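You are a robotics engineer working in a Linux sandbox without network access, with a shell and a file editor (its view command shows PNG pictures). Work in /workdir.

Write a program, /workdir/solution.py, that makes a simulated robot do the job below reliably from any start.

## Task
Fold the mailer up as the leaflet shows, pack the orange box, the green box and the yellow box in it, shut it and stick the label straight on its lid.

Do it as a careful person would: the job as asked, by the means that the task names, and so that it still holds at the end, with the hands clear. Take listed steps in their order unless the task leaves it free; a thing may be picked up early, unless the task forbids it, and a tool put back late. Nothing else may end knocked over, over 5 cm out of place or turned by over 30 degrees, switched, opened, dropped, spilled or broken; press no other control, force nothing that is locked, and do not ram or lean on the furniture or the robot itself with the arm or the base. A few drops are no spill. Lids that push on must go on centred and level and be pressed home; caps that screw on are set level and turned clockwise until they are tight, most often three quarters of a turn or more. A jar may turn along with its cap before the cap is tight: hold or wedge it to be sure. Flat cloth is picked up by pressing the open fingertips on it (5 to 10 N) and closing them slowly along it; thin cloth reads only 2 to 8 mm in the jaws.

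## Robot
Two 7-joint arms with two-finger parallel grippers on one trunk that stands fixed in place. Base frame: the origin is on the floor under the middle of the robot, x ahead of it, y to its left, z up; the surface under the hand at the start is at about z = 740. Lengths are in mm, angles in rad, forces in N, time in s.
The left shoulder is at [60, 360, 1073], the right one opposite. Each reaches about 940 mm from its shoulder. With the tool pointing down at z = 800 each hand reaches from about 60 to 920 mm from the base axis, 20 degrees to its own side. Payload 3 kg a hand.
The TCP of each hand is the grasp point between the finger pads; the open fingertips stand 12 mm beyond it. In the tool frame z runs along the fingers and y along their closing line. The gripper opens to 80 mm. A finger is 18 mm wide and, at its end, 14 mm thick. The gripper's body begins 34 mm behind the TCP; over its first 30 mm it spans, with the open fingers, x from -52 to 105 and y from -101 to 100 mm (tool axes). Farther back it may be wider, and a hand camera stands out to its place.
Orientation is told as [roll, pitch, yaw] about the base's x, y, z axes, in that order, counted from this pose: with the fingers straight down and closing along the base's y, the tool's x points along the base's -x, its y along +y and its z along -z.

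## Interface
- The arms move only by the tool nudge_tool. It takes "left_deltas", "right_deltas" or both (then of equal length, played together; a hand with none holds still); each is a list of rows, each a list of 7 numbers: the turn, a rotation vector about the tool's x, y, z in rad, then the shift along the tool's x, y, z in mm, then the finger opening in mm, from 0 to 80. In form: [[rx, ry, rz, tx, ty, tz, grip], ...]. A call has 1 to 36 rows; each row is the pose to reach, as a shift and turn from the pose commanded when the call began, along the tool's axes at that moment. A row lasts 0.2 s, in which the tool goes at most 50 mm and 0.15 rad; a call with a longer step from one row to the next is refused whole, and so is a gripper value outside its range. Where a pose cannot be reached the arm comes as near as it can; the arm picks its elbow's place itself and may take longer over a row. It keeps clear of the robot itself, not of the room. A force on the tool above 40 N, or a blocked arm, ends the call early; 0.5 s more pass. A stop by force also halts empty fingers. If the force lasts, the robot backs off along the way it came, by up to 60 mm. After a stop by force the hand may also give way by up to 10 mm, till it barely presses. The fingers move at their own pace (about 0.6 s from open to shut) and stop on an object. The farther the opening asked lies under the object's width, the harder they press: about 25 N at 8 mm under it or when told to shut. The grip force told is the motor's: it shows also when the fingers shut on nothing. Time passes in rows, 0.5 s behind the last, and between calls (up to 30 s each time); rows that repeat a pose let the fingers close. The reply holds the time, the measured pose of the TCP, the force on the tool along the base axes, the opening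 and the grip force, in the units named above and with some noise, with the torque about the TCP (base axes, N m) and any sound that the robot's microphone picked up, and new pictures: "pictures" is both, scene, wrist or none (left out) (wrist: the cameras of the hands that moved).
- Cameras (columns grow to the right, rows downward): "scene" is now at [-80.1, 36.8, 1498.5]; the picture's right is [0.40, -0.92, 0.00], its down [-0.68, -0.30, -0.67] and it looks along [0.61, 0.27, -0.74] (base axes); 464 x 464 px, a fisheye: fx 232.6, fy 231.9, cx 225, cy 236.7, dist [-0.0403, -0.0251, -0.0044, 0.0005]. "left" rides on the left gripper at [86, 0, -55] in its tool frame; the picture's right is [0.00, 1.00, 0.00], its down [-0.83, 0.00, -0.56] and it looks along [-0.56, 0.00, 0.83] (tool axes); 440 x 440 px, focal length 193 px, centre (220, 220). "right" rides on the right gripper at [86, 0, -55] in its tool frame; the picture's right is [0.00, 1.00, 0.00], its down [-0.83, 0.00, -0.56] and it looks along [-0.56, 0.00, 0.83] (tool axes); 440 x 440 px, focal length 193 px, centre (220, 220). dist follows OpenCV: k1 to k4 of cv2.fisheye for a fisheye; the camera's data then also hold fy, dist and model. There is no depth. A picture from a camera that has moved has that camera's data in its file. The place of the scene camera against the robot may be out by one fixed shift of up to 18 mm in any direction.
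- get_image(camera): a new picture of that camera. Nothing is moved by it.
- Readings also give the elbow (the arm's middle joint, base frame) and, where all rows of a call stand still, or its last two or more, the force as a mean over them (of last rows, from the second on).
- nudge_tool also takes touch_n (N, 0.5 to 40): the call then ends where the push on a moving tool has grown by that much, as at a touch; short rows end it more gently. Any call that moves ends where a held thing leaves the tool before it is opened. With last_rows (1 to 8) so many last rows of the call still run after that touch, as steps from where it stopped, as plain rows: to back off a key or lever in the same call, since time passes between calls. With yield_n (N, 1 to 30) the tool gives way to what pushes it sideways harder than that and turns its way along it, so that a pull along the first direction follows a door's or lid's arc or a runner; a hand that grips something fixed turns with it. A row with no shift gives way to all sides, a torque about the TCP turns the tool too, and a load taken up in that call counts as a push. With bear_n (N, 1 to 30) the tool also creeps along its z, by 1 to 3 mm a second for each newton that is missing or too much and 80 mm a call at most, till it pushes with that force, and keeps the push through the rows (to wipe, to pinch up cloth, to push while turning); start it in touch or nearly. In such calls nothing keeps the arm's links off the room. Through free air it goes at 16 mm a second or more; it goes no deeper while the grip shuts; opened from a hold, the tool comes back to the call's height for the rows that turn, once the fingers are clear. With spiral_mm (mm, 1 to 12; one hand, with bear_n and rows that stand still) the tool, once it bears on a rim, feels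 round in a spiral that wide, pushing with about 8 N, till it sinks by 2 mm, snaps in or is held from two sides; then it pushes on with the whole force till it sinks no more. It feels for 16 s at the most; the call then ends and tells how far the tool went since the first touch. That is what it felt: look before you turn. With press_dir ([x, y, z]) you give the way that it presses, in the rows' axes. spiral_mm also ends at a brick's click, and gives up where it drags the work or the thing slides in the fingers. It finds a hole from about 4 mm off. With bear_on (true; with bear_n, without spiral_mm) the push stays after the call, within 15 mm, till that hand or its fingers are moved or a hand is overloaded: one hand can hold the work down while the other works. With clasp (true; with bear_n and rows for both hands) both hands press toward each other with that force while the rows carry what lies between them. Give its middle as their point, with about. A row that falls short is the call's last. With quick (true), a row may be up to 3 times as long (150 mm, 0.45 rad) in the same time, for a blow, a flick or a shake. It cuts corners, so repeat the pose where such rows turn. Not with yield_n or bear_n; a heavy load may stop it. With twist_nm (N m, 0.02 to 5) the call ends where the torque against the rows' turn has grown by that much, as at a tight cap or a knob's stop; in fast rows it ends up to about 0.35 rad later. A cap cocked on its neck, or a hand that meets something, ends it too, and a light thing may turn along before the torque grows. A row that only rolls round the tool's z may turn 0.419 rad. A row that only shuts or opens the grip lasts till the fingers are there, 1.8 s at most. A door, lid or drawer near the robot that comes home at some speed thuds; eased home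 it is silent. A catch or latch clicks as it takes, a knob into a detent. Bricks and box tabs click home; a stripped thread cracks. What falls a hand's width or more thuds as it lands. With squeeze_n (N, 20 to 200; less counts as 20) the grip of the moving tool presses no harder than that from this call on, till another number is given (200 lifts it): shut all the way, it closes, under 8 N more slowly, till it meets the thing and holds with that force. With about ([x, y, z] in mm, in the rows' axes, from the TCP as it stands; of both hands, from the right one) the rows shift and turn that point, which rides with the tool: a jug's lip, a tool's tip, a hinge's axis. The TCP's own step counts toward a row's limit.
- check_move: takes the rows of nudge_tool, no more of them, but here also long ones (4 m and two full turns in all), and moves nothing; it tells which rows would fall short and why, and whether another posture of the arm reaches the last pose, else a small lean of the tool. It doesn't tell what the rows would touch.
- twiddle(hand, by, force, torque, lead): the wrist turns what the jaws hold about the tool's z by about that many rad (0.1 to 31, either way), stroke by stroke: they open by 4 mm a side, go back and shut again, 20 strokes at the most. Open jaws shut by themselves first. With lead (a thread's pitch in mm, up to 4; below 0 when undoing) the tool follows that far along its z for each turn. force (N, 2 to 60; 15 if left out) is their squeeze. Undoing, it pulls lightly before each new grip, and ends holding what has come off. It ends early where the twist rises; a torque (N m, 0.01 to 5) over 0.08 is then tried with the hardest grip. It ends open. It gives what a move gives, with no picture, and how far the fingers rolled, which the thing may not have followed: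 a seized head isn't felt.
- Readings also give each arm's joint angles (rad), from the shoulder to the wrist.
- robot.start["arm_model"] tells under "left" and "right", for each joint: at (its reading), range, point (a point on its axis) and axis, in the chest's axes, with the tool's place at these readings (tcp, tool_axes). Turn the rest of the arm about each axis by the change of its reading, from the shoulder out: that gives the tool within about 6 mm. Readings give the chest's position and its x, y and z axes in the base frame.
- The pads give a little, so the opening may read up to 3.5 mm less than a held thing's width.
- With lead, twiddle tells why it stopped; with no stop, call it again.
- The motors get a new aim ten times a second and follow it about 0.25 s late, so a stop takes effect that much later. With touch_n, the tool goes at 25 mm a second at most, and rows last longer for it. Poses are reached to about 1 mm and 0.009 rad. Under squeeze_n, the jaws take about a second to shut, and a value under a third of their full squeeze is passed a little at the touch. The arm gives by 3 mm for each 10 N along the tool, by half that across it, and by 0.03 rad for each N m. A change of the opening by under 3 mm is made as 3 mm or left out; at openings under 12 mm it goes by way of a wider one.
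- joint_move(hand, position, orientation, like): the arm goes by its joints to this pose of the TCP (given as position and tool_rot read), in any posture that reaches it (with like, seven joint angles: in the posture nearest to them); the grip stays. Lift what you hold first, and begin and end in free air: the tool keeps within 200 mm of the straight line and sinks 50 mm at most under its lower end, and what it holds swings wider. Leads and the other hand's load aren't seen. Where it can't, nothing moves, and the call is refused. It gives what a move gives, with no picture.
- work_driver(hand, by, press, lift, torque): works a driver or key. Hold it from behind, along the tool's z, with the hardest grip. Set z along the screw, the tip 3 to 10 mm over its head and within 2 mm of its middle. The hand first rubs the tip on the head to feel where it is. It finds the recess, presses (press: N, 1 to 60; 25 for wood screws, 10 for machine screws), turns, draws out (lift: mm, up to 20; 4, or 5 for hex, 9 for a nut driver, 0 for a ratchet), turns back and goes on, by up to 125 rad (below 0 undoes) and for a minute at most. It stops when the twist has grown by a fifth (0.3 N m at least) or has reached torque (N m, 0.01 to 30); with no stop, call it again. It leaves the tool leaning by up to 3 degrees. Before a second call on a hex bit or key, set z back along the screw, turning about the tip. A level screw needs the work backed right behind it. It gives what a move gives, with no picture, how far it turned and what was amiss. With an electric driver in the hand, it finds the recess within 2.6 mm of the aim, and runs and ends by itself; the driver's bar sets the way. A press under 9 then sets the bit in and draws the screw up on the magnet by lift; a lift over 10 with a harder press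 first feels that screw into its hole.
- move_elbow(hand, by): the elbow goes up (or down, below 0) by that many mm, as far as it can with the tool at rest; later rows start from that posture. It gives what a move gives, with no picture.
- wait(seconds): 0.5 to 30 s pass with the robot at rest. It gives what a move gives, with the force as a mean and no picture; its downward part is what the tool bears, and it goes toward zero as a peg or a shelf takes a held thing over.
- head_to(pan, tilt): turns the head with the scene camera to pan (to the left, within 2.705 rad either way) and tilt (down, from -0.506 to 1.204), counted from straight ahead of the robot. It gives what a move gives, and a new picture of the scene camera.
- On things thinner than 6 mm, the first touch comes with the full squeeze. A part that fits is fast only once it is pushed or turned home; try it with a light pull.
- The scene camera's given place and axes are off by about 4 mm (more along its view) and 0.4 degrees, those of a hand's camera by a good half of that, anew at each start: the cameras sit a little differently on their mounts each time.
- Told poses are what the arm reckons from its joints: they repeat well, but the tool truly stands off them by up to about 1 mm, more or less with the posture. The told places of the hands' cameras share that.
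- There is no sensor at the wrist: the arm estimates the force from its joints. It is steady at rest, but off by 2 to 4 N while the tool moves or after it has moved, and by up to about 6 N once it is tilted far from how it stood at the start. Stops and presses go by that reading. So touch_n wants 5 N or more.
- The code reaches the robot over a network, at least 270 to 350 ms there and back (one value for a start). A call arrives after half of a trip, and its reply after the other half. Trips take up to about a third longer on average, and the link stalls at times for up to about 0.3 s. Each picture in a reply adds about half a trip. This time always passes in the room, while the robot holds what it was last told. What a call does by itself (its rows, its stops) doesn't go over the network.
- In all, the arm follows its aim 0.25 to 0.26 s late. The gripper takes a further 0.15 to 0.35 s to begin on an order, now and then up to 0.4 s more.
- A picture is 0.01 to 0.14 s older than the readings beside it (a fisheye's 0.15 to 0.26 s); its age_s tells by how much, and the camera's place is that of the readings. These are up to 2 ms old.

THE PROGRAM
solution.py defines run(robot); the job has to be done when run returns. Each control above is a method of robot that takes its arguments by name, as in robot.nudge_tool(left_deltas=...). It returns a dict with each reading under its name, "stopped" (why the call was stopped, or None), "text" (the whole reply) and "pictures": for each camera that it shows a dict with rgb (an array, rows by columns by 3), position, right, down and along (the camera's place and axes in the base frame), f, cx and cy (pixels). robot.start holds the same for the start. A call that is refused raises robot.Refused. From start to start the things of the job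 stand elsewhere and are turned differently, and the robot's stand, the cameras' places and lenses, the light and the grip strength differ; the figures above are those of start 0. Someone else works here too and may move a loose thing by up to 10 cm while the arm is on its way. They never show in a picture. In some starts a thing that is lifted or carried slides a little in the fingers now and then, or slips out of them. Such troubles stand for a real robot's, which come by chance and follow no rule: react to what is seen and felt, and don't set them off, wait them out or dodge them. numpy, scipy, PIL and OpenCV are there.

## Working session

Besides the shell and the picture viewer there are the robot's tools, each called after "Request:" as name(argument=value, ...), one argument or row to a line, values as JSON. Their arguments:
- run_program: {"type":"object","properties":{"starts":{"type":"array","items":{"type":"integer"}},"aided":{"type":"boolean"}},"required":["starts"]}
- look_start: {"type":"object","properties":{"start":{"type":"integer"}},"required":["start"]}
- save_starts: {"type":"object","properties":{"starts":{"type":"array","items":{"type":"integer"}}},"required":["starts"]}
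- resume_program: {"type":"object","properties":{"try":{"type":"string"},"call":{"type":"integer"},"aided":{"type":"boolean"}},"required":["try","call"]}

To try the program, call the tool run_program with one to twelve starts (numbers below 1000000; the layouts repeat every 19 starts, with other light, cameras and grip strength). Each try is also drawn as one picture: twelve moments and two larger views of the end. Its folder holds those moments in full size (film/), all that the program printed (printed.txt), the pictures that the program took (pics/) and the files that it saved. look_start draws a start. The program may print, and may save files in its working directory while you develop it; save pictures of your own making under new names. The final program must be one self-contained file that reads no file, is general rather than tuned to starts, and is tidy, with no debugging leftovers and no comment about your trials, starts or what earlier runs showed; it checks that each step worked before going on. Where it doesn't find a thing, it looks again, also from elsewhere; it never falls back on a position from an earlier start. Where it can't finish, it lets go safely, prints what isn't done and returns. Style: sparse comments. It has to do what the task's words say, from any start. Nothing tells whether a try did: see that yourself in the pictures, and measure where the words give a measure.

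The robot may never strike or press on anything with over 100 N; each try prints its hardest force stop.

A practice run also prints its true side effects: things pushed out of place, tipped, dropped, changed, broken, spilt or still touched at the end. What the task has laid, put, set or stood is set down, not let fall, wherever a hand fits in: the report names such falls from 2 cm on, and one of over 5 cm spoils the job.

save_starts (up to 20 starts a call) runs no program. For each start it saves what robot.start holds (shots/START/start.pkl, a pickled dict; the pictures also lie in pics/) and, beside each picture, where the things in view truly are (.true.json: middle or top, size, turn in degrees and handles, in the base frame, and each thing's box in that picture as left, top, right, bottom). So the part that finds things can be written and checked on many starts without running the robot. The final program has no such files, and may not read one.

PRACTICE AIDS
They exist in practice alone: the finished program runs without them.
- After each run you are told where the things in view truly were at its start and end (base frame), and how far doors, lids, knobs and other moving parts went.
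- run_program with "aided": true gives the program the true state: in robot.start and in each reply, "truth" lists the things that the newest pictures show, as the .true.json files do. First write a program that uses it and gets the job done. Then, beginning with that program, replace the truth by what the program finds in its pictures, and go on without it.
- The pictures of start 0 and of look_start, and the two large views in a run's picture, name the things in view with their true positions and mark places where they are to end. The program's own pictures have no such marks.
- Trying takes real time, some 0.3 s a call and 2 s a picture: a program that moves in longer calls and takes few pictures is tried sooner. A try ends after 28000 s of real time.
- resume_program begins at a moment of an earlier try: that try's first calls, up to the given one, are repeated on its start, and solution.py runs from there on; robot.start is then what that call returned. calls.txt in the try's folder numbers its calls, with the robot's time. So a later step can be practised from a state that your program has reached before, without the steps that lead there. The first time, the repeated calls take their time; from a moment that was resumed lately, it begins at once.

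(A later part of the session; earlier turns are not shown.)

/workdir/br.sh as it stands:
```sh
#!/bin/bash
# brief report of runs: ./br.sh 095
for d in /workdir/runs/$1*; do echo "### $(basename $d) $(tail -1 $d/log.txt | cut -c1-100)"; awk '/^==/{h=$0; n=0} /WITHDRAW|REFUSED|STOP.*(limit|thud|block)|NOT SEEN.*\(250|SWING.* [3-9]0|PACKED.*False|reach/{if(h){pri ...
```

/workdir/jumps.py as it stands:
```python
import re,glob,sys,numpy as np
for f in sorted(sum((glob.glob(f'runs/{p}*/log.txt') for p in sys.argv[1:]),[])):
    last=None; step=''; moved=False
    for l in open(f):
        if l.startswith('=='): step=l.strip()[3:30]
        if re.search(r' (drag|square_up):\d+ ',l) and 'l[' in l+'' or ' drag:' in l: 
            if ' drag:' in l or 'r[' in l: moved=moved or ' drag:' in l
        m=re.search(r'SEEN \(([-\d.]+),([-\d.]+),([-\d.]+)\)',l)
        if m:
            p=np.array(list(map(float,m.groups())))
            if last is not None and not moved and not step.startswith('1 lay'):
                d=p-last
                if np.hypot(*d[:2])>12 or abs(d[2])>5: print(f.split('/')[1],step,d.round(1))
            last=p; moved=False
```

Request:
run_program(
  starts=[100,101,102,103,104,105,106,107,108,109,110,111],
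  aided=true,
)

```text
start 100: the program ran to its end; ended at 1102 s after 312 calls; force stops 0; side effects: none; picture: runs/124_start100/film.png
truly, at the start (base frame, mm): mailer middle [454.0, 56.0, 741.0], turned -129.0 degrees; orange box middle [655.0, -367.0, 756.0], turned 61.0 degrees; mailer inside top [458.0, 53.0, 743.0], turned -129.0 degrees; green box middle [584.0, -322.0, 756.0], turned 54.0 degrees; yellow box middle [512.0, -278.0, 756.0], turned 60.0 degrees; label middle [552.0, 417.0, 815.0], turned -109.0 degrees; service kit board middle [583.0, -322.0, 744.0], turned 58.0 degrees; mailer right lid wing middle [533.0, -156.0, 741.0], turned to 0.0 degrees (shut 90.0, open 0.0); mailer tuck flap middle [677.0, -125.0, 741.0], turned to -0.0 degrees (shut 90.0, open 0.0); mailer left outer wall middle [540.0, 161.0, 741.0], turned to 0.0 degrees (shut 90.0, open 0.0); mailer left wall top middle [565.0, 192.0, 741.0], turned to 0.0 degrees (shut 90.0, open 0.0); mailer left front ear middle [457.0, 212.0, 741.0], turned to -0.0 degrees (shut 90.0, open 0.0); mailer left inner wall middle [589.0, 222.0, 741.0], turned to 0.0 degrees (shut 90.0, open 0.0); mailer left back ear middle [607.0, 90.0, 741.0], turned to 0.0 degrees (shut 90.0, open 0.0); mailer lid middle [605.0, -67.0, 741.0], turned to -0.0 degrees (shut 90.0, open 0.0); mailer front wall middle [379.0, 117.0, 741.0], turned to 0.0 degrees (shut 90.0, open 0.0)
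truly, at the end (base frame, mm): label middle [477.0, 109.0, 814.0], turned -89.0 degrees; label feeder middle [577.0, 408.0, 777.0], turned -109.0 degrees; service kit board middle [583.0, -322.0, 744.0], turned 58.0 degrees; mailer right wall top middle [479.0, 13.0, 814.0], turned to 92.7 degrees (shut 90.0, open 0.0); mailer left wall top middle [477.0, 203.0, 815.0], turned to 83.1 degrees (shut 90.0, open 0.0); mailer right outer wall middle [479.0, 10.0, 778.0], turned to 89.6 degrees (shut 90.0, open 0.0); mailer left outer wall middle [477.0, 207.0, 778.0], turned to 89.7 degrees (shut 90.0, open 0.0); mailer right inner wall middle [479.0, 17.0, 778.0], turned to 86.8 degrees (shut 90.0, open 0.0); mailer left inner wall middle [478.0, 200.0, 779.0], turned to 96.3 degrees (shut 90.0, open 0.0); mailer lid middle [479.0, 108.0, 812.0], turned to 91.5 degrees (shut 90.0, open 0.0); mailer back wall middle [539.0, 109.0, 778.0], turned to 90.7 degrees (shut 90.0, open 0.0); mailer front wall middle [417.0, 108.0, 778.0], turned to 89.4 degrees (shut 90.0, open 0.0)
truly, parts that move: mailer right lid wing turns from 90 (shut) to 0 (open) degrees: 0 at the start, -2.6 to 157.5 on the way, 91.6 at the end; mailer tuck flap turns from 90 (shut) to 0 (open) degrees: -0 at the start, -1.2 to 115.2 on the way, 88.4 at the end; mailer left outer wall turns from 90 (shut) to 0 (open) degrees: 0 at the start, -0.6 to 90.4 on the way, 89.7 at the end; mailer left wall top turns from 90 (shut) to 0 (open) degrees: 0 at the start, -1.2 to 86.9 on the way, 83.1 at the end; mailer left front ear turns from 90 (shut) to 0 (open) degrees: -0 at the start, -52.4 to 145.3 on the way, 89.6 at the end; mailer left inner wall turns from 90 (shut) to 0 (open) degrees: 0 at the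 start, 0 to 134.3 on the way, 96.3 at the end; mailer left back ear turns from 90 (shut) to 0 (open) degrees: 0 at the start, -19.4 to 146.8 on the way, 89.6 at the end; mailer lid turns from 90 (shut) to 0 (open) degrees: -0 at the start, -2.7 to 91.5 on the way, 91.5 at the end
done

start 101: the program ran to its end; ended at 1029 s after 291 calls; force stops 1, the hardest at 40 N; side effects: none; picture: runs/124_start101/film.png
truly, at the start (base frame, mm): mailer middle [523.0, 58.0, 741.0], turned -118.0 degrees; orange box middle [451.0, -262.0, 756.0], turned -98.0 degrees; mailer inside top [527.0, 57.0, 743.0], turned -118.0 degrees; green box middle [533.0, -278.0, 756.0], turned -105.0 degrees; yellow box middle [616.0, -293.0, 756.0], turned -99.0 degrees; label middle [588.0, 479.0, 815.0], turned -79.0 degrees; mailer left inner wall middle [622.0, 248.0, 741.0], turned to 0.0 degrees (shut 90.0, open 0.0); mailer left wall top middle [604.0, 213.0, 741.0], turned to 0.0 degrees (shut 90.0, open 0.0); mailer left outer wall middle [586.0, 178.0, 741.0], turned to 0.0 degrees (shut 90.0, open 0.0); service kit board middle [534.0, -278.0, 744.0], turned -101.0 degrees; mailer left back ear middle [666.0, 122.0, 741.0], turned to 0.0 degrees (shut 90.0, open 0.0); mailer right lid wing middle [643.0, -133.0, 741.0], turned to 0.0 degrees (shut 90.0, open 0.0); mailer left front ear middle [494.0, 212.0, 741.0], turned to -0.0 degrees (shut 90.0, open 0.0); mailer left lid wing middle [749.0, 70.0, 741.0], turned to 0.0 degrees (shut 90.0, open 0.0); mailer right back ear middle [552.0, -95.0, 741.0], turned to 0.0 degrees (shut 90.0, open 0.0); label feeder middle [613.0, 484.0, 777.0], turned -79.0 degrees
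truly, at the end (base frame, mm): label middle [441.0, 113.0, 814.0], turned -88.0 degrees; service kit board middle [534.0, -278.0, 744.0], turned -101.0 degrees; label feeder middle [613.0, 484.0, 777.0], turned -79.0 degrees; mailer left wall top middle [438.0, 208.0, 814.0], turned to 92.7 degrees (shut 90.0, open 0.0); mailer right wall top middle [444.0, 18.0, 815.0], turned to 82.8 degrees (shut 90.0, open 0.0); mailer left outer wall middle [438.0, 211.0, 778.0], turned to 89.6 degrees (shut 90.0, open 0.0); mailer right outer wall middle [444.0, 14.0, 778.0], turned to 89.7 degrees (shut 90.0, open 0.0); mailer left lid wing middle [440.0, 200.0, 785.0], turned to 89.4 degrees (shut 90.0, open 0.0); mailer left inner wall middle [438.0, 204.0, 778.0], turned to 86.7 degrees (shut 90.0, open 0.0); mailer right inner wall middle [443.0, 21.0, 779.0], turned to 96.6 degrees (shut 90.0, open 0.0); mailer lid middle [441.0, 113.0, 812.0], turned to 91.5 degrees (shut 90.0, open 0.0); mailer back wall middle [502.0, 115.0, 778.0], turned to 90.7 degrees (shut 90.0, open 0.0)
truly, parts that move: mailer left inner wall turns from 90 (shut) to 0 (open) degrees: 0 at the start, 0 to 130.6 on the way, 86.7 at the end; mailer left wall top turns from 90 (shut) to 0 (open) degrees: 0 at the start, -0.9 to 94.9 on the way, 92.7 at the end; mailer left outer wall turns from 90 (shut) to 0 (open) degrees: 0 at the start, -0.7 to 90.4 on the way, 89.6 at the end; mailer left back ear turns from 90 (shut) to 0 (open) degrees: 0 at the start, -19.4 to 146.7 on the way, 89.6 at the end; mailer right lid wing turns from 90 (shut) to 0 (open) degrees: 0 at the start, -2.7 to 153.7 on the way, 89.5 at the end; mailer left front ear turns from 90 (shut) to 0 (open) degrees: -0 at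 the start, -52.3 to 151.3 on the way, 89.6 at the end; mailer left lid wing turns from 90 (shut) to 0 (open) degrees: 0 at the start, -1.4 to 153.8 on the way, 89.4 at the end; mailer right back ear turns from 90 (shut) to 0 (open) degrees: 0 at the start, -19.4 to 148.2 on the way, 89.6 at the end
done

start 102: the program ran to its end; ended at 1041 s after 293 calls; force stops 0; side effects: none; picture: runs/124_start102/film.png
truly, at the start (base frame, mm): mailer middle [571.0, -93.0, 741.0], turned -115.0 degrees; orange box middle [587.0, -420.0, 756.0], turned -79.0 degrees; mailer inside top [574.0, -95.0, 743.0], turned -115.0 degrees; green box middle [670.0, -408.0, 756.0], turned -86.0 degrees; yellow box middle [753.0, -395.0, 756.0], turned -80.0 degrees; label middle [662.0, 282.0, 815.0], turned -86.0 degrees; mailer left outer wall middle [629.0, 28.0, 741.0], turned to 0.0 degrees (shut 90.0, open 0.0); mailer left wall top middle [646.0, 64.0, 741.0], turned to 0.0 degrees (shut 90.0, open 0.0); mailer left front ear middle [536.0, 59.0, 741.0], turned to -0.0 degrees (shut 90.0, open 0.0); mailer right inner wall middle [479.0, -287.0, 741.0], turned to 0.0 degrees (shut 90.0, open 0.0); mailer left inner wall middle [663.0, 100.0, 741.0], turned to 0.0 degrees (shut 90.0, open 0.0); mailer right wall top middle [495.0, -251.0, 741.0], turned to 0.0 degrees (shut 90.0, open 0.0); mailer left back ear middle [711.0, -24.0, 741.0], turned to 0.0 degrees (shut 90.0, open 0.0); mailer front wall middle [482.0, -51.0, 741.0], turned to 0.0 degrees (shut 90.0, open 0.0); mailer right outer wall middle [513.0, -215.0, 741.0], turned to 0.0 degrees (shut 90.0, open 0.0); mailer right back ear middle [605.0, -246.0, 741.0], turned to 0.0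 degrees (shut 90.0, open 0.0)
truly, at the end (base frame, mm): label middle [494.0, -88.0, 814.0], turned -91.0 degrees; mailer left wall top middle [494.0, 5.0, 815.0], turned to 78.5 degrees (shut 90.0, open 0.0); mailer left outer wall middle [494.0, 9.0, 778.0], turned to 89.7 degrees (shut 90.0, open 0.0); mailer left inner wall middle [494.0, 2.0, 780.0], turned to 100.9 degrees (shut 90.0, open 0.0); mailer lid middle [494.0, -90.0, 812.0], turned to 91.5 degrees (shut 90.0, open 0.0); mailer back wall middle [554.0, -90.0, 778.0], turned to 90.7 degrees (shut 90.0, open 0.0); mailer front wall middle [431.0, -89.0, 778.0], turned to 89.4 degrees (shut 90.0, open 0.0); service kit board middle [671.0, -408.0, 744.0], turned -82.0 degrees; label feeder middle [688.0, 284.0, 777.0], turned -86.0 degrees; mailer right wall top middle [493.0, -185.0, 815.0], turned to 79.3 degrees (shut 90.0, open 0.0); mailer right outer wall middle [493.0, -188.0, 778.0], turned to 89.7 degrees (shut 90.0, open 0.0); mailer right inner wall middle [493.0, -181.0, 780.0], turned to 100.1 degrees (shut 90.0, open 0.0)
truly, parts that move: mailer left outer wall turns from 90 (shut) to 0 (open) degrees: 0 at the start, 0 to 90.4 on the way, 89.7 at the end; mailer left wall top turns from 90 (shut) to 0 (open) degrees: 0 at the start, -0.9 to 81.1 on the way, 78.5 at the end; mailer left front ear turns from 90 (shut) to 0 (open) degrees: -0 at the start, -35.9 to 147.2 on the way, 89.6 at the end; mailer right inner wall turns from 90 (shut) to 0 (open) degrees: 0 at the start, 0 to 134.2 on the way, 100.1 at the end; mailer left inner wall turns from 90 (shut) to 0 (open) degrees: 0 at the start, 0 to 134.4 on the way, 100.9 at the end; mailer right wall top turns from 90 (shut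) to 0 (open) degrees: 0 at the start, -1.1 to 80.1 on the way, 79.3 at the end; mailer left back ear turns from 90 (shut) to 0 (open) degrees: 0 at the start, -19 to 148 on the way, 89.6 at the end; mailer front wall turns from 90 (shut) to 0 (open) degrees: 0 at the start, 0 to 150.3 on the way, 89.4 at the end
done

start 103: the program ran to its end; ended at 1025 s after 294 calls; force stops 1, the hardest at 40 N; side effects: none; picture: runs/124_start103/film.png
truly, at the start (base frame, mm): mailer middle [518.0, -83.0, 741.0], turned -77.0 degrees; orange box middle [575.0, -469.0, 756.0], turned -56.0 degrees; mailer inside top [521.0, -82.0, 743.0], turned -77.0 degrees; green box middle [647.0, -426.0, 756.0], turned -63.0 degrees; yellow box middle [720.0, -383.0, 756.0], turned -57.0 degrees; label middle [647.0, 320.0, 815.0], turned -73.0 degrees; mailer left front ear middle [397.0, 16.0, 741.0], turned to -0.0 degrees (shut 90.0, open 0.0); mailer right inner wall middle [564.0, -292.0, 741.0], turned to 0.0 degrees (shut 90.0, open 0.0); mailer left wall top middle [480.0, 88.0, 741.0], turned to 0.0 degrees (shut 90.0, open 0.0); mailer left outer wall middle [488.0, 49.0, 741.0], turned to 0.0 degrees (shut 90.0, open 0.0); service kit board middle [648.0, -426.0, 744.0], turned -59.0 degrees; mailer left inner wall middle [471.0, 126.0, 741.0], turned to 0.0 degrees (shut 90.0, open 0.0); mailer right wall top middle [556.0, -254.0, 741.0], turned to 0.0 degrees (shut 90.0, open 0.0); mailer right front ear middle [450.0, -224.0, 741.0], turned to -0.0 degrees (shut 90.0, open 0.0); mailer right outer wall middle [547.0, -215.0, 741.0], turned to 0.0 degrees (shut 90.0, open 0.0); mailer front wall middle [422.0, -104.0, 741.0], turned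 to 0.0 degrees (shut 90.0, open 0.0)
truly, at the end (base frame, mm): label middle [493.0, -62.0, 814.0], turned -90.0 degrees; label feeder middle [672.0, 328.0, 777.0], turned -73.0 degrees; service kit board middle [648.0, -426.0, 744.0], turned -59.0 degrees; mailer right wall top middle [493.0, -159.0, 815.0], turned to 78.1 degrees (shut 90.0, open 0.0); mailer left wall top middle [495.0, 31.0, 815.0], turned to 88.1 degrees (shut 90.0, open 0.0); mailer right outer wall middle [493.0, -163.0, 778.0], turned to 89.7 degrees (shut 90.0, open 0.0); mailer left outer wall middle [495.0, 34.0, 778.0], turned to 89.6 degrees (shut 90.0, open 0.0); mailer right inner wall middle [493.0, -155.0, 780.0], turned to 101.2 degrees (shut 90.0, open 0.0); mailer left lid wing middle [496.0, 23.0, 785.0], turned to 90.3 degrees (shut 90.0, open 0.0); mailer lid middle [495.0, -64.0, 812.0], turned to 91.5 degrees (shut 90.0, open 0.0); mailer back wall middle [555.0, -65.0, 778.0], turned to 90.7 degrees (shut 90.0, open 0.0); mailer front wall middle [432.0, -64.0, 778.0], turned to 89.4 degrees (shut 90.0, open 0.0)
truly, parts that move: mailer left front ear turns from 90 (shut) to 0 (open) degrees: -0 at the start, -40 to 149.2 on the way, 89.6 at the end; mailer right inner wall turns from 90 (shut) to 0 (open) degrees: 0 at the start, 0 to 131.9 on the way, 101.2 at the end; mailer left wall top turns from 90 (shut) to 0 (open) degrees: 0 at the start, -0.8 to 90.9 on the way, 88.1 at the end; mailer left outer wall turns from 90 (shut) to 0 (open) degrees: 0 at the start, 0 to 90.4 on the way, 89.6 at the end; mailer left inner wall turns from 90 (shut) to 0 (open) degrees: 0 at the start, 0 to 134.5 on the way, 91.4 at the end; mailer right wall top turns from 90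 (shut) to 0 (open) degrees: 0 at the start, -1 to 79.7 on the way, 78.1 at the end; mailer right front ear turns from 90 (shut) to 0 (open) degrees: -0 at the start, -40 to 148.3 on the way, 89.6 at the end; mailer right outer wall turns from 90 (shut) to 0 (open) degrees: 0 at the start, -2.4 to 90.5 on the way, 89.7 at the end
done

start 104: the program ran to its end; ended at 1105 s after 318 calls; force stops 0; side effects: none; picture: runs/124_start104/film.png
truly, at the start (base frame, mm): mailer middle [379.0, -63.0, 741.0], turned -89.0 degrees; orange box middle [602.0, -343.0, 756.0], turned 115.0 degrees; mailer inside top [383.0, -63.0, 743.0], turned -89.0 degrees; green box middle [524.0, -374.0, 756.0], turned 108.0 degrees; yellow box middle [446.0, -405.0, 756.0], turned 114.0 degrees; label middle [501.0, 381.0, 815.0], turned -83.0 degrees; mailer left lid wing middle [571.0, 56.0, 741.0], turned to 0.0 degrees (shut 90.0, open 0.0); mailer lid middle [574.0, -59.0, 741.0], turned to -0.0 degrees (shut 90.0, open 0.0); mailer tuck flap middle [666.0, -57.0, 741.0], turned to -0.0 degrees (shut 90.0, open 0.0); mailer left back ear middle [473.0, 62.0, 741.0], turned to 0.0 degrees (shut 90.0, open 0.0); mailer back wall middle [477.0, -61.0, 741.0], turned to -0.0 degrees (shut 90.0, open 0.0); mailer right lid wing middle [576.0, -173.0, 741.0], turned to 0.0 degrees (shut 90.0, open 0.0); service kit board middle [523.0, -375.0, 744.0], turned 112.0 degrees; mailer right inner wall middle [383.0, -277.0, 741.0], turned to 0.0 degrees (shut 90.0, open 0.0); mailer right wall top middle [383.0, -238.0, 741.0], turned to 0.0 degrees (shut 90.0, open 0.0); mailer leaflet middle [899.0, 95.0, 873.0], turned -99.0 degrees
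truly, at the end (base frame, mm): label middle [427.0, -40.0, 814.0], turned -90.0 degrees; mailer left wall top middle [429.0, 54.0, 814.0], turned to 91.9 degrees (shut 90.0, open 0.0); mailer left lid wing middle [430.0, 45.0, 785.0], turned to 90.9 degrees (shut 90.0, open 0.0); mailer left outer wall middle [429.0, 57.0, 778.0], turned to 89.6 degrees (shut 90.0, open 0.0); mailer left inner wall middle [429.0, 50.0, 778.0], turned to 87.5 degrees (shut 90.0, open 0.0); mailer lid middle [430.0, -41.0, 812.0], turned to 91.5 degrees (shut 90.0, open 0.0); service kit board middle [523.0, -375.0, 744.0], turned 112.0 degrees; mailer back wall middle [490.0, -41.0, 778.0], turned to 90.7 degrees (shut 90.0, open 0.0); mailer front wall middle [367.0, -42.0, 778.0], turned to 89.4 degrees (shut 90.0, open 0.0); label feeder middle [527.0, 384.0, 777.0], turned -83.0 degrees; mailer right wall top middle [429.0, -137.0, 815.0], turned to 80.1 degrees (shut 90.0, open 0.0); mailer right outer wall middle [429.0, -140.0, 778.0], turned to 89.7 degrees (shut 90.0, open 0.0); mailer right inner wall middle [429.0, -133.0, 780.0], turned to 99.3 degrees (shut 90.0, open 0.0)
truly, parts that move: mailer left lid wing turns from 90 (shut) to 0 (open) degrees: 0 at the start, 0 to 155.7 on the way, 90.9 at the end; mailer lid turns from 90 (shut) to 0 (open) degrees: -0 at the start, -3.3 to 91.5 on the way, 91.5 at the end; mailer tuck flap turns from 90 (shut) to 0 (open) degrees: -0 at the start, -1.2 to 114.9 on the way, 88.9 at the end; mailer left back ear turns from 90 (shut) to 0 (open) degrees: 0 at the start, -18.2 to 142.8 on the way, 90 at the end; mailer back wall turns from 90 (shut) to 0 (open) degrees: -0 at the start, -0.1 to 144.1 on the way, 90.7 at the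 end; mailer right lid wing turns from 90 (shut) to 0 (open) degrees: 0 at the start, -2.8 to 154.5 on the way, 89.8 at the end; mailer right inner wall turns from 90 (shut) to 0 (open) degrees: 0 at the start, 0 to 131.7 on the way, 99.3 at the end; mailer right wall top turns from 90 (shut) to 0 (open) degrees: 0 at the start, -1.1 to 80.7 on the way, 80.1 at the end
done

start 105: the program ran to its end; ended at 1059 s after 301 calls; force stops 2, the hardest at 40 N; side effects: none; picture: runs/124_start105/film.png
truly, at the start (base frame, mm): mailer middle [550.0, 70.0, 741.0], turned -55.0 degrees; orange box middle [550.0, -244.0, 756.0], turned -86.0 degrees; mailer inside top [553.0, 72.0, 743.0], turned -55.0 degrees; green box middle [634.0, -243.0, 756.0], turned -93.0 degrees; yellow box middle [718.0, -243.0, 756.0], turned -87.0 degrees; label middle [664.0, 475.0, 815.0], turned -93.0 degrees; mailer left lid wing middle [642.0, 276.0, 741.0], turned to 0.0 degrees (shut 90.0, open 0.0); service kit board middle [635.0, -243.0, 744.0], turned -89.0 degrees; mailer left back ear middle [557.0, 226.0, 741.0], turned to 0.0 degrees (shut 90.0, open 0.0); mailer right front ear middle [542.0, -86.0, 741.0], turned to -0.0 degrees (shut 90.0, open 0.0); mailer lid middle [708.0, 183.0, 741.0], turned to -0.0 degrees (shut 90.0, open 0.0); label feeder middle [690.0, 474.0, 777.0], turned -93.0 degrees; mailer back wall middle [630.0, 127.0, 741.0], turned to -0.0 degrees (shut 90.0, open 0.0); mailer left outer wall middle [471.0, 180.0, 741.0], turned to 0.0 degrees (shut 90.0, open 0.0); mailer left wall top middle [448.0, 212.0, 741.0], turned to 0.0 degrees (shut 90.0, open 0.0); mailer right inner wall middle [674.0, -104.0, 741.0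], turned to 0.0 degrees (shut 90.0, open 0.0)
truly, at the end (base frame, mm): label middle [494.0, 102.0, 814.0], turned -90.0 degrees; label feeder middle [690.0, 474.0, 777.0], turned -93.0 degrees; service kit board middle [635.0, -243.0, 744.0], turned -89.0 degrees; mailer right wall top middle [495.0, 5.0, 814.0], turned to 93.7 degrees (shut 90.0, open 0.0); mailer left wall top middle [495.0, 196.0, 815.0], turned to 79.9 degrees (shut 90.0, open 0.0); mailer right outer wall middle [495.0, 2.0, 778.0], turned to 89.6 degrees (shut 90.0, open 0.0); mailer left outer wall middle [495.0, 199.0, 778.0], turned to 89.7 degrees (shut 90.0, open 0.0); mailer left inner wall middle [495.0, 192.0, 780.0], turned to 99.4 degrees (shut 90.0, open 0.0); mailer right inner wall middle [495.0, 9.0, 778.0], turned to 85.8 degrees (shut 90.0, open 0.0); mailer lid middle [496.0, 100.0, 812.0], turned to 91.5 degrees (shut 90.0, open 0.0); mailer back wall middle [556.0, 100.0, 778.0], turned to 90.7 degrees (shut 90.0, open 0.0); mailer front wall middle [433.0, 101.0, 778.0], turned to 89.4 degrees (shut 90.0, open 0.0)
truly, parts that move: mailer left lid wing turns from 90 (shut) to 0 (open) degrees: 0 at the start, -1.4 to 152.8 on the way, 89.2 at the end; mailer left back ear turns from 90 (shut) to 0 (open) degrees: 0 at the start, -19.2 to 147.8 on the way, 89.6 at the end; mailer right front ear turns from 90 (shut) to 0 (open) degrees: -0 at the start, -49.8 to 153.9 on the way, 89.6 at the end; mailer lid turns from 90 (shut) to 0 (open) degrees: -0 at the start, -2.7 to 91.5 on the way, 91.5 at the end; mailer back wall turns from 90 (shut) to 0 (open) degrees: -0 at the start, -0 to 144.4 on the way, 90.7 at the end; mailer left outer wall turns from 90 (shut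) to 0 (open) degrees: 0 at the start, -1.1 to 90.4 on the way, 89.7 at the end; mailer left wall top turns from 90 (shut) to 0 (open) degrees: 0 at the start, -0.9 to 84.5 on the way, 79.9 at the end; mailer right inner wall turns from 90 (shut) to 0 (open) degrees: 0 at the start, 0 to 132.8 on the way, 85.8 at the end
done

start 106: the program ran to its end; ended at 1078 s after 313 calls; force stops 0; side effects: none; picture: runs/124_start106/film.png
truly, at the start (base frame, mm): mailer middle [569.0, -42.0, 741.0], turned -61.0 degrees; orange box middle [620.0, -495.0, 756.0], turned 28.0 degrees; mailer inside top [572.0, -40.0, 743.0], turned -61.0 degrees; green box middle [584.0, -419.0, 756.0], turned 21.0 degrees; yellow box middle [548.0, -343.0, 756.0], turned 27.0 degrees; label middle [651.0, 325.0, 815.0], turned -71.0 degrees; service kit board middle [584.0, -418.0, 744.0], turned 25.0 degrees; mailer left outer wall middle [502.0, 75.0, 741.0], turned to 0.0 degrees (shut 90.0, open 0.0); mailer left wall top middle [483.0, 110.0, 741.0], turned to 0.0 degrees (shut 90.0, open 0.0); mailer left front ear middle [424.0, 17.0, 741.0], turned to -0.0 degrees (shut 90.0, open 0.0); mailer left inner wall middle [464.0, 144.0, 741.0], turned to 0.0 degrees (shut 90.0, open 0.0); mailer left back ear middle [593.0, 112.0, 741.0], turned to 0.0 degrees (shut 90.0, open 0.0); mailer front wall middle [483.0, -90.0, 741.0], turned to 0.0 degrees (shut 90.0, open 0.0); mailer back wall middle [654.0, 6.0, 741.0], turned to -0.0 degrees (shut 90.0, open 0.0); mailer left lid wing middle [682.0, 153.0, 741.0], turned to 0.0 degrees (shut 90.0, open 0.0); mailer right front ear middle [545.0, -197.0, 741.0], turned to -0.0 degrees (shut 90.0,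 open 0.0)
truly, at the end (base frame, mm): label middle [488.0, 0.0, 814.0], turned -89.0 degrees; service kit board middle [576.0, -420.0, 744.0], turned 28.0 degrees; label feeder middle [676.0, 333.0, 777.0], turned -71.0 degrees; mailer right wall top middle [491.0, -97.0, 815.0], turned to 87.7 degrees (shut 90.0, open 0.0); mailer left wall top middle [489.0, 93.0, 815.0], turned to 81.8 degrees (shut 90.0, open 0.0); mailer right outer wall middle [492.0, -100.0, 778.0], turned to 89.6 degrees (shut 90.0, open 0.0); mailer left outer wall middle [489.0, 97.0, 778.0], turned to 89.7 degrees (shut 90.0, open 0.0); mailer right inner wall middle [491.0, -93.0, 779.0], turned to 91.7 degrees (shut 90.0, open 0.0); mailer left lid wing middle [490.0, 85.0, 785.0], turned to 89.6 degrees (shut 90.0, open 0.0); mailer left inner wall middle [489.0, 90.0, 780.0], turned to 97.6 degrees (shut 90.0, open 0.0); mailer lid middle [491.0, -2.0, 812.0], turned to 91.5 degrees (shut 90.0, open 0.0); mailer back wall middle [551.0, -1.0, 778.0], turned to 90.7 degrees (shut 90.0, open 0.0); mailer front wall middle [428.0, -3.0, 778.0], turned to 89.4 degrees (shut 90.0, open 0.0)
truly, parts that move: mailer left outer wall turns from 90 (shut) to 0 (open) degrees: 0 at the start, -0.3 to 90.4 on the way, 89.7 at the end; mailer left wall top turns from 90 (shut) to 0 (open) degrees: 0 at the start, -1 to 85.7 on the way, 81.8 at the end; mailer left front ear turns from 90 (shut) to 0 (open) degrees: -0 at the start, -41.5 to 150.3 on the way, 89.6 at the end; mailer left inner wall turns from 90 (shut) to 0 (open) degrees: 0 at the start, 0 to 134.3 on the way, 97.6 at the end; mailer left back ear turns from 90 (shut) to 0 (open) degrees: 0 at the start, -17.7 to 146.6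 on the way, 89.6 at the end; mailer front wall turns from 90 (shut) to 0 (open) degrees: 0 at the start, 0 to 151.7 on the way, 89.4 at the end; mailer back wall turns from 90 (shut) to 0 (open) degrees: -0 at the start, -0 to 143.9 on the way, 90.7 at the end; mailer left lid wing turns from 90 (shut) to 0 (open) degrees: 0 at the start, 0 to 153.9 on the way, 89.6 at the end
done

start 107: the program ran to its end; ended at 1157 s after 334 calls; force stops 0; side effects: none; picture: runs/124_start107/film.png
truly, at the start (base frame, mm): mailer middle [383.0, -130.0, 741.0], turned -106.0 degrees; orange box middle [578.0, -443.0, 756.0], turned 115.0 degrees; mailer inside top [387.0, -131.0, 743.0], turned -106.0 degrees; green box middle [501.0, -474.0, 756.0], turned 108.0 degrees; yellow box middle [423.0, -506.0, 756.0], turned 114.0 degrees; label middle [509.0, 277.0, 815.0], turned -85.0 degrees; service kit board middle [500.0, -475.0, 744.0], turned 112.0 degrees; mailer left lid wing middle [602.0, -75.0, 741.0], turned to 0.0 degrees (shut 90.0, open 0.0); mailer left back ear middle [510.0, -40.0, 741.0], turned to 0.0 degrees (shut 90.0, open 0.0); mailer lid middle [570.0, -185.0, 741.0], turned to -0.0 degrees (shut 90.0, open 0.0); mailer left wall top middle [432.0, 38.0, 741.0], turned to 0.0 degrees (shut 90.0, open 0.0); mailer left inner wall middle [444.0, 75.0, 741.0], turned to 0.0 degrees (shut 90.0, open 0.0); mailer left outer wall middle [421.0, 0.0, 741.0], turned to 0.0 degrees (shut 90.0, open 0.0); mailer right lid wing middle [537.0, -295.0, 741.0], turned to 0.0 degrees (shut 90.0, open 0.0); mailer right inner wall middle [322.0, -335.0, 741.0], turned to 0.0 degrees (shut 90.0, open 0.0); mailer back wall middle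 [477.0, -158.0, 741.0], turned to -0.0 degrees (shut 90.0, open 0.0)
truly, at the end (base frame, mm): label middle [433.0, -126.0, 814.0], turned -91.0 degrees; mailer left wall top middle [434.0, -31.0, 814.0], turned to 91.3 degrees (shut 90.0, open 0.0); mailer left lid wing middle [435.0, -39.0, 785.0], turned to 90.6 degrees (shut 90.0, open 0.0); mailer left outer wall middle [434.0, -28.0, 778.0], turned to 89.6 degrees (shut 90.0, open 0.0); mailer left inner wall middle [434.0, -35.0, 778.0], turned to 88.2 degrees (shut 90.0, open 0.0); mailer lid middle [433.0, -126.0, 812.0], turned to 91.5 degrees (shut 90.0, open 0.0); service kit board middle [500.0, -475.0, 744.0], turned 112.0 degrees; mailer back wall middle [494.0, -127.0, 778.0], turned to 90.7 degrees (shut 90.0, open 0.0); mailer front wall middle [371.0, -126.0, 778.0], turned to 89.5 degrees (shut 90.0, open 0.0); label feeder middle [535.0, 279.0, 777.0], turned -85.0 degrees; mailer right wall top middle [432.0, -221.0, 815.0], turned to 80.0 degrees (shut 90.0, open 0.0); mailer right outer wall middle [432.0, -225.0, 778.0], turned to 89.7 degrees (shut 90.0, open 0.0); mailer right inner wall middle [432.0, -218.0, 780.0], turned to 99.3 degrees (shut 90.0, open 0.0)
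truly, parts that move: mailer left lid wing turns from 90 (shut) to 0 (open) degrees: 0 at the start, -0.7 to 154.9 on the way, 90.6 at the end; mailer left back ear turns from 90 (shut) to 0 (open) degrees: 0 at the start, -19.8 to 147.3 on the way, 89.9 at the end; mailer lid turns from 90 (shut) to 0 (open) degrees: -0 at the start, -3.6 to 91.5 on the way, 91.5 at the end; mailer left wall top turns from 90 (shut) to 0 (open) degrees: 0 at the start, -0.9 to 94.1 on the way, 91.3 at the end; mailer left inner wall turns from 90 (shut) to 0 (open) degrees: 0 at the start, 0 to 135.2 on the way, 88.2 at the end; mailer left outer wall turns from 90 (shut) to 0 (open) degrees: 0 at the start, -1.1 to 90.4 on the way, 89.6 at the end; mailer right lid wing turns from 90 (shut) to 0 (open) degrees: 0 at the start, -3.4 to 154.6 on the way, 89.6 at the end; mailer right inner wall turns from 90 (shut) to 0 (open) degrees: 0 at the start, 0 to 133.5 on the way, 99.3 at the end
done

start 108: the program ran to its end; ended at 1026 s after 294 calls; force stops 0; side effects: none; picture: runs/124_start108/film.png
truly, at the start (base frame, mm): mailer middle [548.0, 58.0, 741.0], turned -111.0 degrees; orange box middle [532.0, -319.0, 756.0], turned -99.0 degrees; mailer inside top [551.0, 57.0, 743.0], turned -111.0 degrees; green box middle [614.0, -337.0, 756.0], turned -106.0 degrees; yellow box middle [696.0, -354.0, 756.0], turned -100.0 degrees; label middle [664.0, 386.0, 815.0], turned -103.0 degrees; mailer left front ear middle [502.0, 208.0, 741.0], turned to -0.0 degrees (shut 90.0, open 0.0); mailer left outer wall middle [597.0, 184.0, 741.0], turned to 0.0 degrees (shut 90.0, open 0.0); service kit board middle [615.0, -337.0, 744.0], turned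 -102.0 degrees; mailer front wall middle [457.0, 94.0, 741.0], turned to 0.0 degrees (shut 90.0, open 0.0); mailer left wall top middle [611.0, 221.0, 741.0], turned to 0.0 degrees (shut 90.0, open 0.0); mailer right inner wall middle [470.0, -141.0, 741.0], turned to 0.0 degrees (shut 90.0, open 0.0); mailer left inner wall middle [625.0, 258.0, 741.0], turned to 0.0 degrees (shut 90.0, open 0.0); mailer right wall top middle [484.0, -105.0, 741.0], turned to 0.0 degrees (shut 90.0, open 0.0); mailer right back ear middle [593.0, -91.0, 741.0], turned to 0.0 degrees (shut 90.0, open 0.0); mailer left back ear middle [682.0, 138.0, 741.0], turned to 0.0 degrees (shut 90.0, open 0.0)
truly, at the end (base frame, mm): label middle [483.0, 48.0, 814.0], turned -90.0 degrees; service kit board middle [615.0, -337.0, 744.0], turned -102.0 degrees; label feeder middle [689.0, 380.0, 777.0], turned -103.0 degrees; mailer left wall top middle [488.0, 143.0, 815.0], turned to 78.1 degrees (shut 90.0, open 0.0); mailer right wall top middle [488.0, -47.0, 815.0], turned to 82.8 degrees (shut 90.0, open 0.0); mailer left outer wall middle [488.0, 146.0, 778.0], turned to 89.7 degrees (shut 90.0, open 0.0); mailer right outer wall middle [488.0, -51.0, 778.0], turned to 89.7 degrees (shut 90.0, open 0.0); mailer left inner wall middle [488.0, 139.0, 780.0], turned to 101.2 degrees (shut 90.0, open 0.0); mailer left lid wing middle [489.0, 135.0, 785.0], turned to 89.8 degrees (shut 90.0, open 0.0); mailer right inner wall middle [488.0, -44.0, 779.0], turned to 96.6 degrees (shut 90.0, open 0.0); mailer lid middle [489.0, 48.0, 812.0], turned to 91.5 degrees (shut 90.0, open 0.0); mailer back wall middle [549.0, 48.0, 778.0], turned to 90.7 degrees (shut 90.0, open 0.0); mailer front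 wall middle [426.0, 48.0, 778.0], turned to 89.5 degrees (shut 90.0, open 0.0)
truly, parts that move: mailer left front ear turns from 90 (shut) to 0 (open) degrees: -0 at the start, -44.2 to 149.2 on the way, 89.6 at the end; mailer left outer wall turns from 90 (shut) to 0 (open) degrees: 0 at the start, -0.5 to 90.5 on the way, 89.7 at the end; mailer front wall turns from 90 (shut) to 0 (open) degrees: 0 at the start, 0 to 151 on the way, 89.5 at the end; mailer left wall top turns from 90 (shut) to 0 (open) degrees: 0 at the start, -0.9 to 82.4 on the way, 78.1 at the end; mailer right inner wall turns from 90 (shut) to 0 (open) degrees: 0 at the start, 0 to 134.2 on the way, 96.6 at the end; mailer left inner wall turns from 90 (shut) to 0 (open) degrees: 0 at the start, 0 to 134 on the way, 101.2 at the end; mailer right wall top turns from 90 (shut) to 0 (open) degrees: 0 at the start, -1 to 83.9 on the way, 82.8 at the end; mailer right back ear turns from 90 (shut) to 0 (open) degrees: 0 at the start, -19.2 to 150 on the way, 89.6 at the end
done

start 109: the program ran to its end; ended at 1018 s after 291 calls; force stops 0; side effects: none; picture: runs/124_start109/film.png
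truly, at the start (base frame, mm): mailer middle [508.0, -35.0, 741.0], turned -110.0 degrees; orange box middle [547.0, -487.0, 756.0], turned -61.0 degrees; mailer inside top [511.0, -37.0, 743.0], turned -110.0 degrees; green box middle [623.0, -450.0, 756.0], turned -68.0 degrees; yellow box middle [698.0, -413.0, 756.0], turned -62.0 degrees; label middle [601.0, 272.0, 815.0], turned -74.0 degrees; service kit board middle [623.0, -450.0, 744.0], turned -64.0 degrees; mailer front wall middle [416.0, -1.0, 741.0], turned to 0.0 degrees (shut 90.0, open 0.0); mailer left front ear middle [460.0, 113.0, 741.0], turned to -0.0 degrees (shut 90.0, open 0.0); mailer right inner wall middle [433.0, -236.0, 741.0], turned to 0.0 degrees (shut 90.0, open 0.0); mailer left outer wall middle [555.0, 91.0, 741.0], turned to 0.0 degrees (shut 90.0, open 0.0); mailer right wall top middle [447.0, -199.0, 741.0], turned to 0.0 degrees (shut 90.0, open 0.0); mailer right back ear middle [555.0, -184.0, 741.0], turned to 0.0 degrees (shut 90.0, open 0.0); mailer right front ear middle [374.0, -116.0, 741.0], turned to -0.0 degrees (shut 90.0, open 0.0); mailer right lid wing middle [650.0, -210.0, 741.0], turned to 0.0 degrees (shut 90.0, open 0.0); mailer left wall top middle [568.0, 129.0, 741.0], turned to 0.0 degrees (shut 90.0, open 0.0)
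truly, at the end (base frame, mm): label middle [496.0, -127.0, 814.0], turned -90.0 degrees; mailer left wall top middle [495.0, -33.0, 815.0], turned to 79.3 degrees (shut 90.0, open 0.0); mailer left lid wing middle [497.0, -41.0, 785.0], turned to 89.4 degrees (shut 90.0, open 0.0); mailer left outer wall middle [495.0, -30.0, 778.0], turned to 89.7 degrees (shut 90.0, open 0.0); mailer left inner wall middle [495.0, -37.0, 780.0], turned to 100.0 degrees (shut 90.0, open 0.0); mailer lid middle [496.0, -129.0, 812.0], turned to 91.5 degrees (shut 90.0, open 0.0); service kit board middle [623.0, -450.0, 744.0], turned -64.0 degrees; mailer back wall middle [556.0, -128.0, 778.0], turned to 90.7 degrees (shut 90.0, open 0.0); mailer front wall middle [433.0, -129.0, 778.0], turned to 89.6 degrees (shut 90.0, open 0.0); label feeder middle [626.0, 279.0, 777.0], turned -74.0 degrees; mailer right wall top middle [495.0, -224.0, 815.0], turned to 80.7 degrees (shut 90.0, open 0.0); mailer right outer wall middle [495.0, -227.0, 778.0], turned to 89.7 degrees (shut 90.0, open 0.0); mailer right inner wall middle [495.0, -220.0, 780.0], turned to 98.6 degrees (shut 90.0, open 0.0)
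truly, parts that move: mailer front wall turns from 90 (shut) to 0 (open) degrees: 0 at the start, 0 to 151.8 on the way, 89.6 at the end; mailer left front ear turns from 90 (shut) to 0 (open) degrees: -0 at the start, -47.1 to 149.5 on the way, 89.6 at the end; mailer right inner wall turns from 90 (shut) to 0 (open) degrees: 0 at the start, 0 to 133.6 on the way, 98.6 at the end; mailer left outer wall turns from 90 (shut) to 0 (open) degrees: 0 at the start, -1.1 to 90.4 on the way, 89.7 at the end; mailer right wall top turns from 90 (shut) to 0 (open) degrees: 0 at the start, -1 to 81.9 on the way, 80.7 at the end; mailer right back ear turns from 90 (shut) to 0 (open) degrees: 0 at the start, -19.4 to 147.4 on the way, 89.6 at the end; mailer right front ear turns from 90 (shut) to 0 (open) degrees: -0 at the start, -47.1 to 153.9 on the way, 89.6 at the end; mailer right lid wing turns from 90 (shut) to 0 (open) degrees: 0 at the start, -2.9 to 155.6 on the way, 90.4 at the end
done

start 110: the program ran to its end; ended at 1061 s after 308 calls; force stops 0; side effects: none; picture: runs/124_start110/film.png
truly, at the start (base frame, mm): mailer middle [575.0, -66.0, 741.0], turned -57.0 degrees; orange box middle [749.0, -385.0, 756.0], turned 89.0 degrees; mailer inside top [578.0, -64.0, 743.0], turned -57.0 degrees; green box middle [665.0, -380.0, 756.0], turned 82.0 degrees; yellow box middle [581.0, -374.0, 756.0], turned 88.0 degrees; label middle [658.0, 339.0, 815.0], turned -90.0 degrees; mailer left lid wing middle [675.0, 137.0, 741.0], turned to 0.0 degrees (shut 90.0, open 0.0); mailer lid middle [737.0, 41.0, 741.0], turned to -0.0 degrees (shut 90.0, open 0.0); mailer left back ear middle [588.0, 90.0, 741.0], turned to 0.0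 degrees (shut 90.0, open 0.0); mailer tuck flap middle [815.0, 92.0, 741.0], turned to -0.0 degrees (shut 90.0, open 0.0); mailer back wall middle [657.0, -12.0, 741.0], turned to -0.0 degrees (shut 90.0, open 0.0); label feeder middle [684.0, 339.0, 777.0], turned -90.0 degrees; mailer left outer wall middle [501.0, 47.0, 741.0], turned to 0.0 degrees (shut 90.0, open 0.0); mailer right lid wing middle [800.0, -54.0, 741.0], turned to 0.0 degrees (shut 90.0, open 0.0); mailer left wall top middle [479.0, 80.0, 741.0], turned to 0.0 degrees (shut 90.0, open 0.0); mailer right front ear middle [562.0, -221.0, 741.0], turned to -0.0 degrees (shut 90.0, open 0.0)
truly, at the end (base frame, mm): mailer middle [499.0, -34.0, 741.0], turned -90.0 degrees; label middle [497.0, -36.0, 814.0], turned -91.0 degrees; label feeder middle [685.0, 339.0, 777.0], turned -90.0 degrees; service kit board middle [664.0, -380.0, 744.0], turned 86.0 degrees; mailer left wall top middle [499.0, 61.0, 814.0], turned to 91.5 degrees (shut 90.0, open 0.0); mailer right wall top middle [498.0, -129.0, 815.0], turned to 79.7 degrees (shut 90.0, open 0.0); mailer left outer wall middle [499.0, 64.0, 778.0], turned to 89.6 degrees (shut 90.0, open 0.0); mailer right outer wall middle [498.0, -133.0, 778.0], turned to 89.7 degrees (shut 90.0, open 0.0); mailer left lid wing middle [501.0, 53.0, 785.0], turned to 90.4 degrees (shut 90.0, open 0.0); mailer left inner wall middle [499.0, 57.0, 778.0], turned to 88.0 degrees (shut 90.0, open 0.0); mailer right inner wall middle [499.0, -126.0, 780.0], turned to 99.6 degrees (shut 90.0, open 0.0); mailer lid middle [500.0, -34.0, 812.0], turned to 91.5 degrees (shut 90.0, open 0.0); mailer back wall middle [560.0, -35.0, 778.0], turned to 90.7 degrees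 (shut 90.0, open 0.0); mailer front wall middle [437.0, -34.0, 778.0], turned to 89.6 degrees (shut 90.0, open 0.0)
truly, parts that move: mailer left lid wing turns from 90 (shut) to 0 (open) degrees: 0 at the start, -1.7 to 158.7 on the way, 90.4 at the end; mailer lid turns from 90 (shut) to 0 (open) degrees: -0 at the start, -2.6 to 91.5 on the way, 91.5 at the end; mailer left back ear turns from 90 (shut) to 0 (open) degrees: 0 at the start, -19.2 to 147.9 on the way, 89.6 at the end; mailer tuck flap turns from 90 (shut) to 0 (open) degrees: -0 at the start, -1.2 to 114.9 on the way, 88.1 at the end; mailer back wall turns from 90 (shut) to 0 (open) degrees: -0 at the start, -0 to 144.4 on the way, 90.7 at the end; mailer left outer wall turns from 90 (shut) to 0 (open) degrees: 0 at the start, -0.5 to 90.4 on the way, 89.6 at the end; mailer right lid wing turns from 90 (shut) to 0 (open) degrees: 0 at the start, -3 to 153.7 on the way, 89.2 at the end; mailer left wall top turns from 90 (shut) to 0 (open) degrees: 0 at the start, -0.9 to 94.2 on the way, 91.5 at the end
done

start 111: the program ran to its end; ended at 1060 s after 305 calls; force stops 0; side effects: none; picture: runs/124_start111/film.png
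truly, at the start (base frame, mm): mailer middle [466.0, 105.0, 741.0], turned -108.0 degrees; orange box middle [459.0, -298.0, 756.0], turned -60.0 degrees; mailer inside top [470.0, 104.0, 743.0], turned -108.0 degrees; green box middle [533.0, -259.0, 756.0], turned -67.0 degrees; yellow box middle [608.0, -221.0, 756.0], turned -61.0 degrees; label middle [607.0, 449.0, 815.0], turned -100.0 degrees; service kit board middle [534.0, -259.0, 744.0], turned -63.0 degrees; mailer right inner wall middle [400.0, -98.0, 741.0], turned to 0.0 degrees (shut 90.0, open 0.0); mailer left outer wall middle [508.0, 234.0, 741.0], turned to 0.0 degrees (shut 90.0, open 0.0); mailer right lid wing middle [616.0, -64.0, 741.0], turned to 0.0 degrees (shut 90.0, open 0.0); mailer left wall top middle [520.0, 272.0, 741.0], turned to 0.0 degrees (shut 90.0, open 0.0); mailer right back ear middle [520.0, -41.0, 741.0], turned to 0.0 degrees (shut 90.0, open 0.0); mailer left front ear middle [412.0, 252.0, 741.0], turned to -0.0 degrees (shut 90.0, open 0.0); mailer left inner wall middle [533.0, 309.0, 741.0], turned to 0.0 degrees (shut 90.0, open 0.0); mailer right wall top middle [412.0, -61.0, 741.0], turned to 0.0 degrees (shut 90.0, open 0.0); mailer left back ear middle [596.0, 192.0, 741.0], turned to 0.0 degrees (shut 90.0, open 0.0)
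truly, at the end (base frame, mm): label middle [448.0, 71.0, 814.0], turned -90.0 degrees; mailer right wall top middle [449.0, -24.0, 815.0], turned to 81.5 degrees (shut 90.0, open 0.0); mailer right outer wall middle [449.0, -27.0, 778.0], turned to 89.7 degrees (shut 90.0, open 0.0); mailer right inner wall middle [449.0, -20.0, 780.0], turned to 97.9 degrees (shut 90.0, open 0.0); mailer lid middle [450.0, 71.0, 812.0], turned to 91.5 degrees (shut 90.0, open 0.0); label feeder middle [632.0, 444.0, 777.0], turned -100.0 degrees; service kit board middle [534.0, -259.0, 744.0], turned -63.0 degrees; mailer back wall middle [510.0, 71.0, 778.0], turned to 90.7 degrees (shut 90.0, open 0.0); mailer front wall middle [387.0, 71.0, 778.0], turned to 89.4 degrees (shut 90.0, open 0.0); mailer left wall top middle [449.0, 166.0, 814.0], turned to 92.2 degrees (shut 90.0, open 0.0); mailer left outer wall middle [450.0, 170.0, 778.0], turned to 89.6 degrees (shut 90.0, open 0.0); mailer left lid wing middle [451.0, 158.0, 785.0], turned to 91.4 degrees (shut 90.0, open 0.0); mailer left inner wall middle [449.0, 163.0, 778.0], turned to 87.2 degrees (shut 90.0, open 0.0)
truly, parts that move: mailer right inner wall turns from 90 (shut) to 0 (open) degrees: 0 at the start, 0 to 134.9 on the way, 97.9 at the end; mailer left outer wall turns from 90 (shut) to 0 (open) degrees: 0 at the start, -1.1 to 90.4 on the way, 89.6 at the end; mailer right lid wing turns from 90 (shut) to 0 (open) degrees: 0 at the start, -3.2 to 153.6 on the way, 89.2 at the end; mailer left wall top turns from 90 (shut) to 0 (open) degrees: 0 at the start, -1 to 94.6 on the way, 92.2 at the end; mailer right back ear turns from 90 (shut) to 0 (open) degrees: 0 at the start, -19.2 to 149.5 on the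 way, 89.6 at the end; mailer left front ear turns from 90 (shut) to 0 (open) degrees: -0 at the start, -49.4 to 147.6 on the way, 89.6 at the end; mailer left inner wall turns from 90 (shut) to 0 (open) degrees: 0 at the start, 0 to 135.4 on the way, 87.2 at the end; mailer right wall top turns from 90 (shut) to 0 (open) degrees: 0 at the start, -1 to 82.6 on the way, 81.5 at the end
done
```

```bash
cd /workdir && ./br.sh 124 170; python3 jumps.py 124 | tail -20; cat > /tmp/n.txt <<'E'
ctx16: shut_lid reworked (press on arc r=41..43, guard slide), half-open retry tested OK. Batch 124 (aided 100-111): 12/12.
E
```

```text
### 124_start100 DONE
### 124_start101 DONE
== 4 raise the back wall call 28
31 t=122 lift_back:990  l[12] e=-1.1,-0.7,7.8 w=79.7 r[12] e=-0.7,-7.0,-0.3 w=0.0 STOP row 9 (left hand): F 40 N 
### 124_start102 DONE
### 124_start103 DONE
== 4 raise the back wall call 28
41 t=149 raise_back:1008  r[36] e=171.9,-19.9,-43.6 w=0.0 rF=3,-1,-6 STOP row 5 (left hand): F 40 N 
### 124_start104 DONE
### 124_start105 DONE
== 1 lay the blank square call 4
10 t=39 square_up:936  l[21] e=-28.0,-16.9,0.1 w=2.1 r[21] e=28.9,-23.1,1.0 w=0.0 STOP row 15 (left hand): F 40 N 
11 t=41 square_up:936  l[9] e=-18.4,-13.1,-0.1 w=0.0 r[9] e=22.3,-17.8,0.8 w=0.0 STOP row 4 (left hand): F 40 N 
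   WITHDRAW row 4 (left hand): the force on the tool passed i square_up:936 move:570
### 124_start106 DONE
### 124_start107 DONE
== 12 pack the green box call 217
   WITHDRAW row 4 (right hand): the held thing left the tool; pack:1249
   PACKED green False (array([  68., -360.,   16.]), 106.0, 0)
   WITHDRAW row 4 (right hand): the held thing left the tool; pack:1249
   PACKED green False (array([  72., -372.,   16.]), 108.0, 0)
### 124_start108 DONE
### 124_start109 DONE
== 13 pack the yellow box call 199
   WITHDRAW row 4 (right hand): the held thing left the tool; pack:1249
   PACKED yellow False (array([ 209., -296.,   16.]), -58.0, 0)
### 124_start110 DONE
### 124_start111 DONE
```

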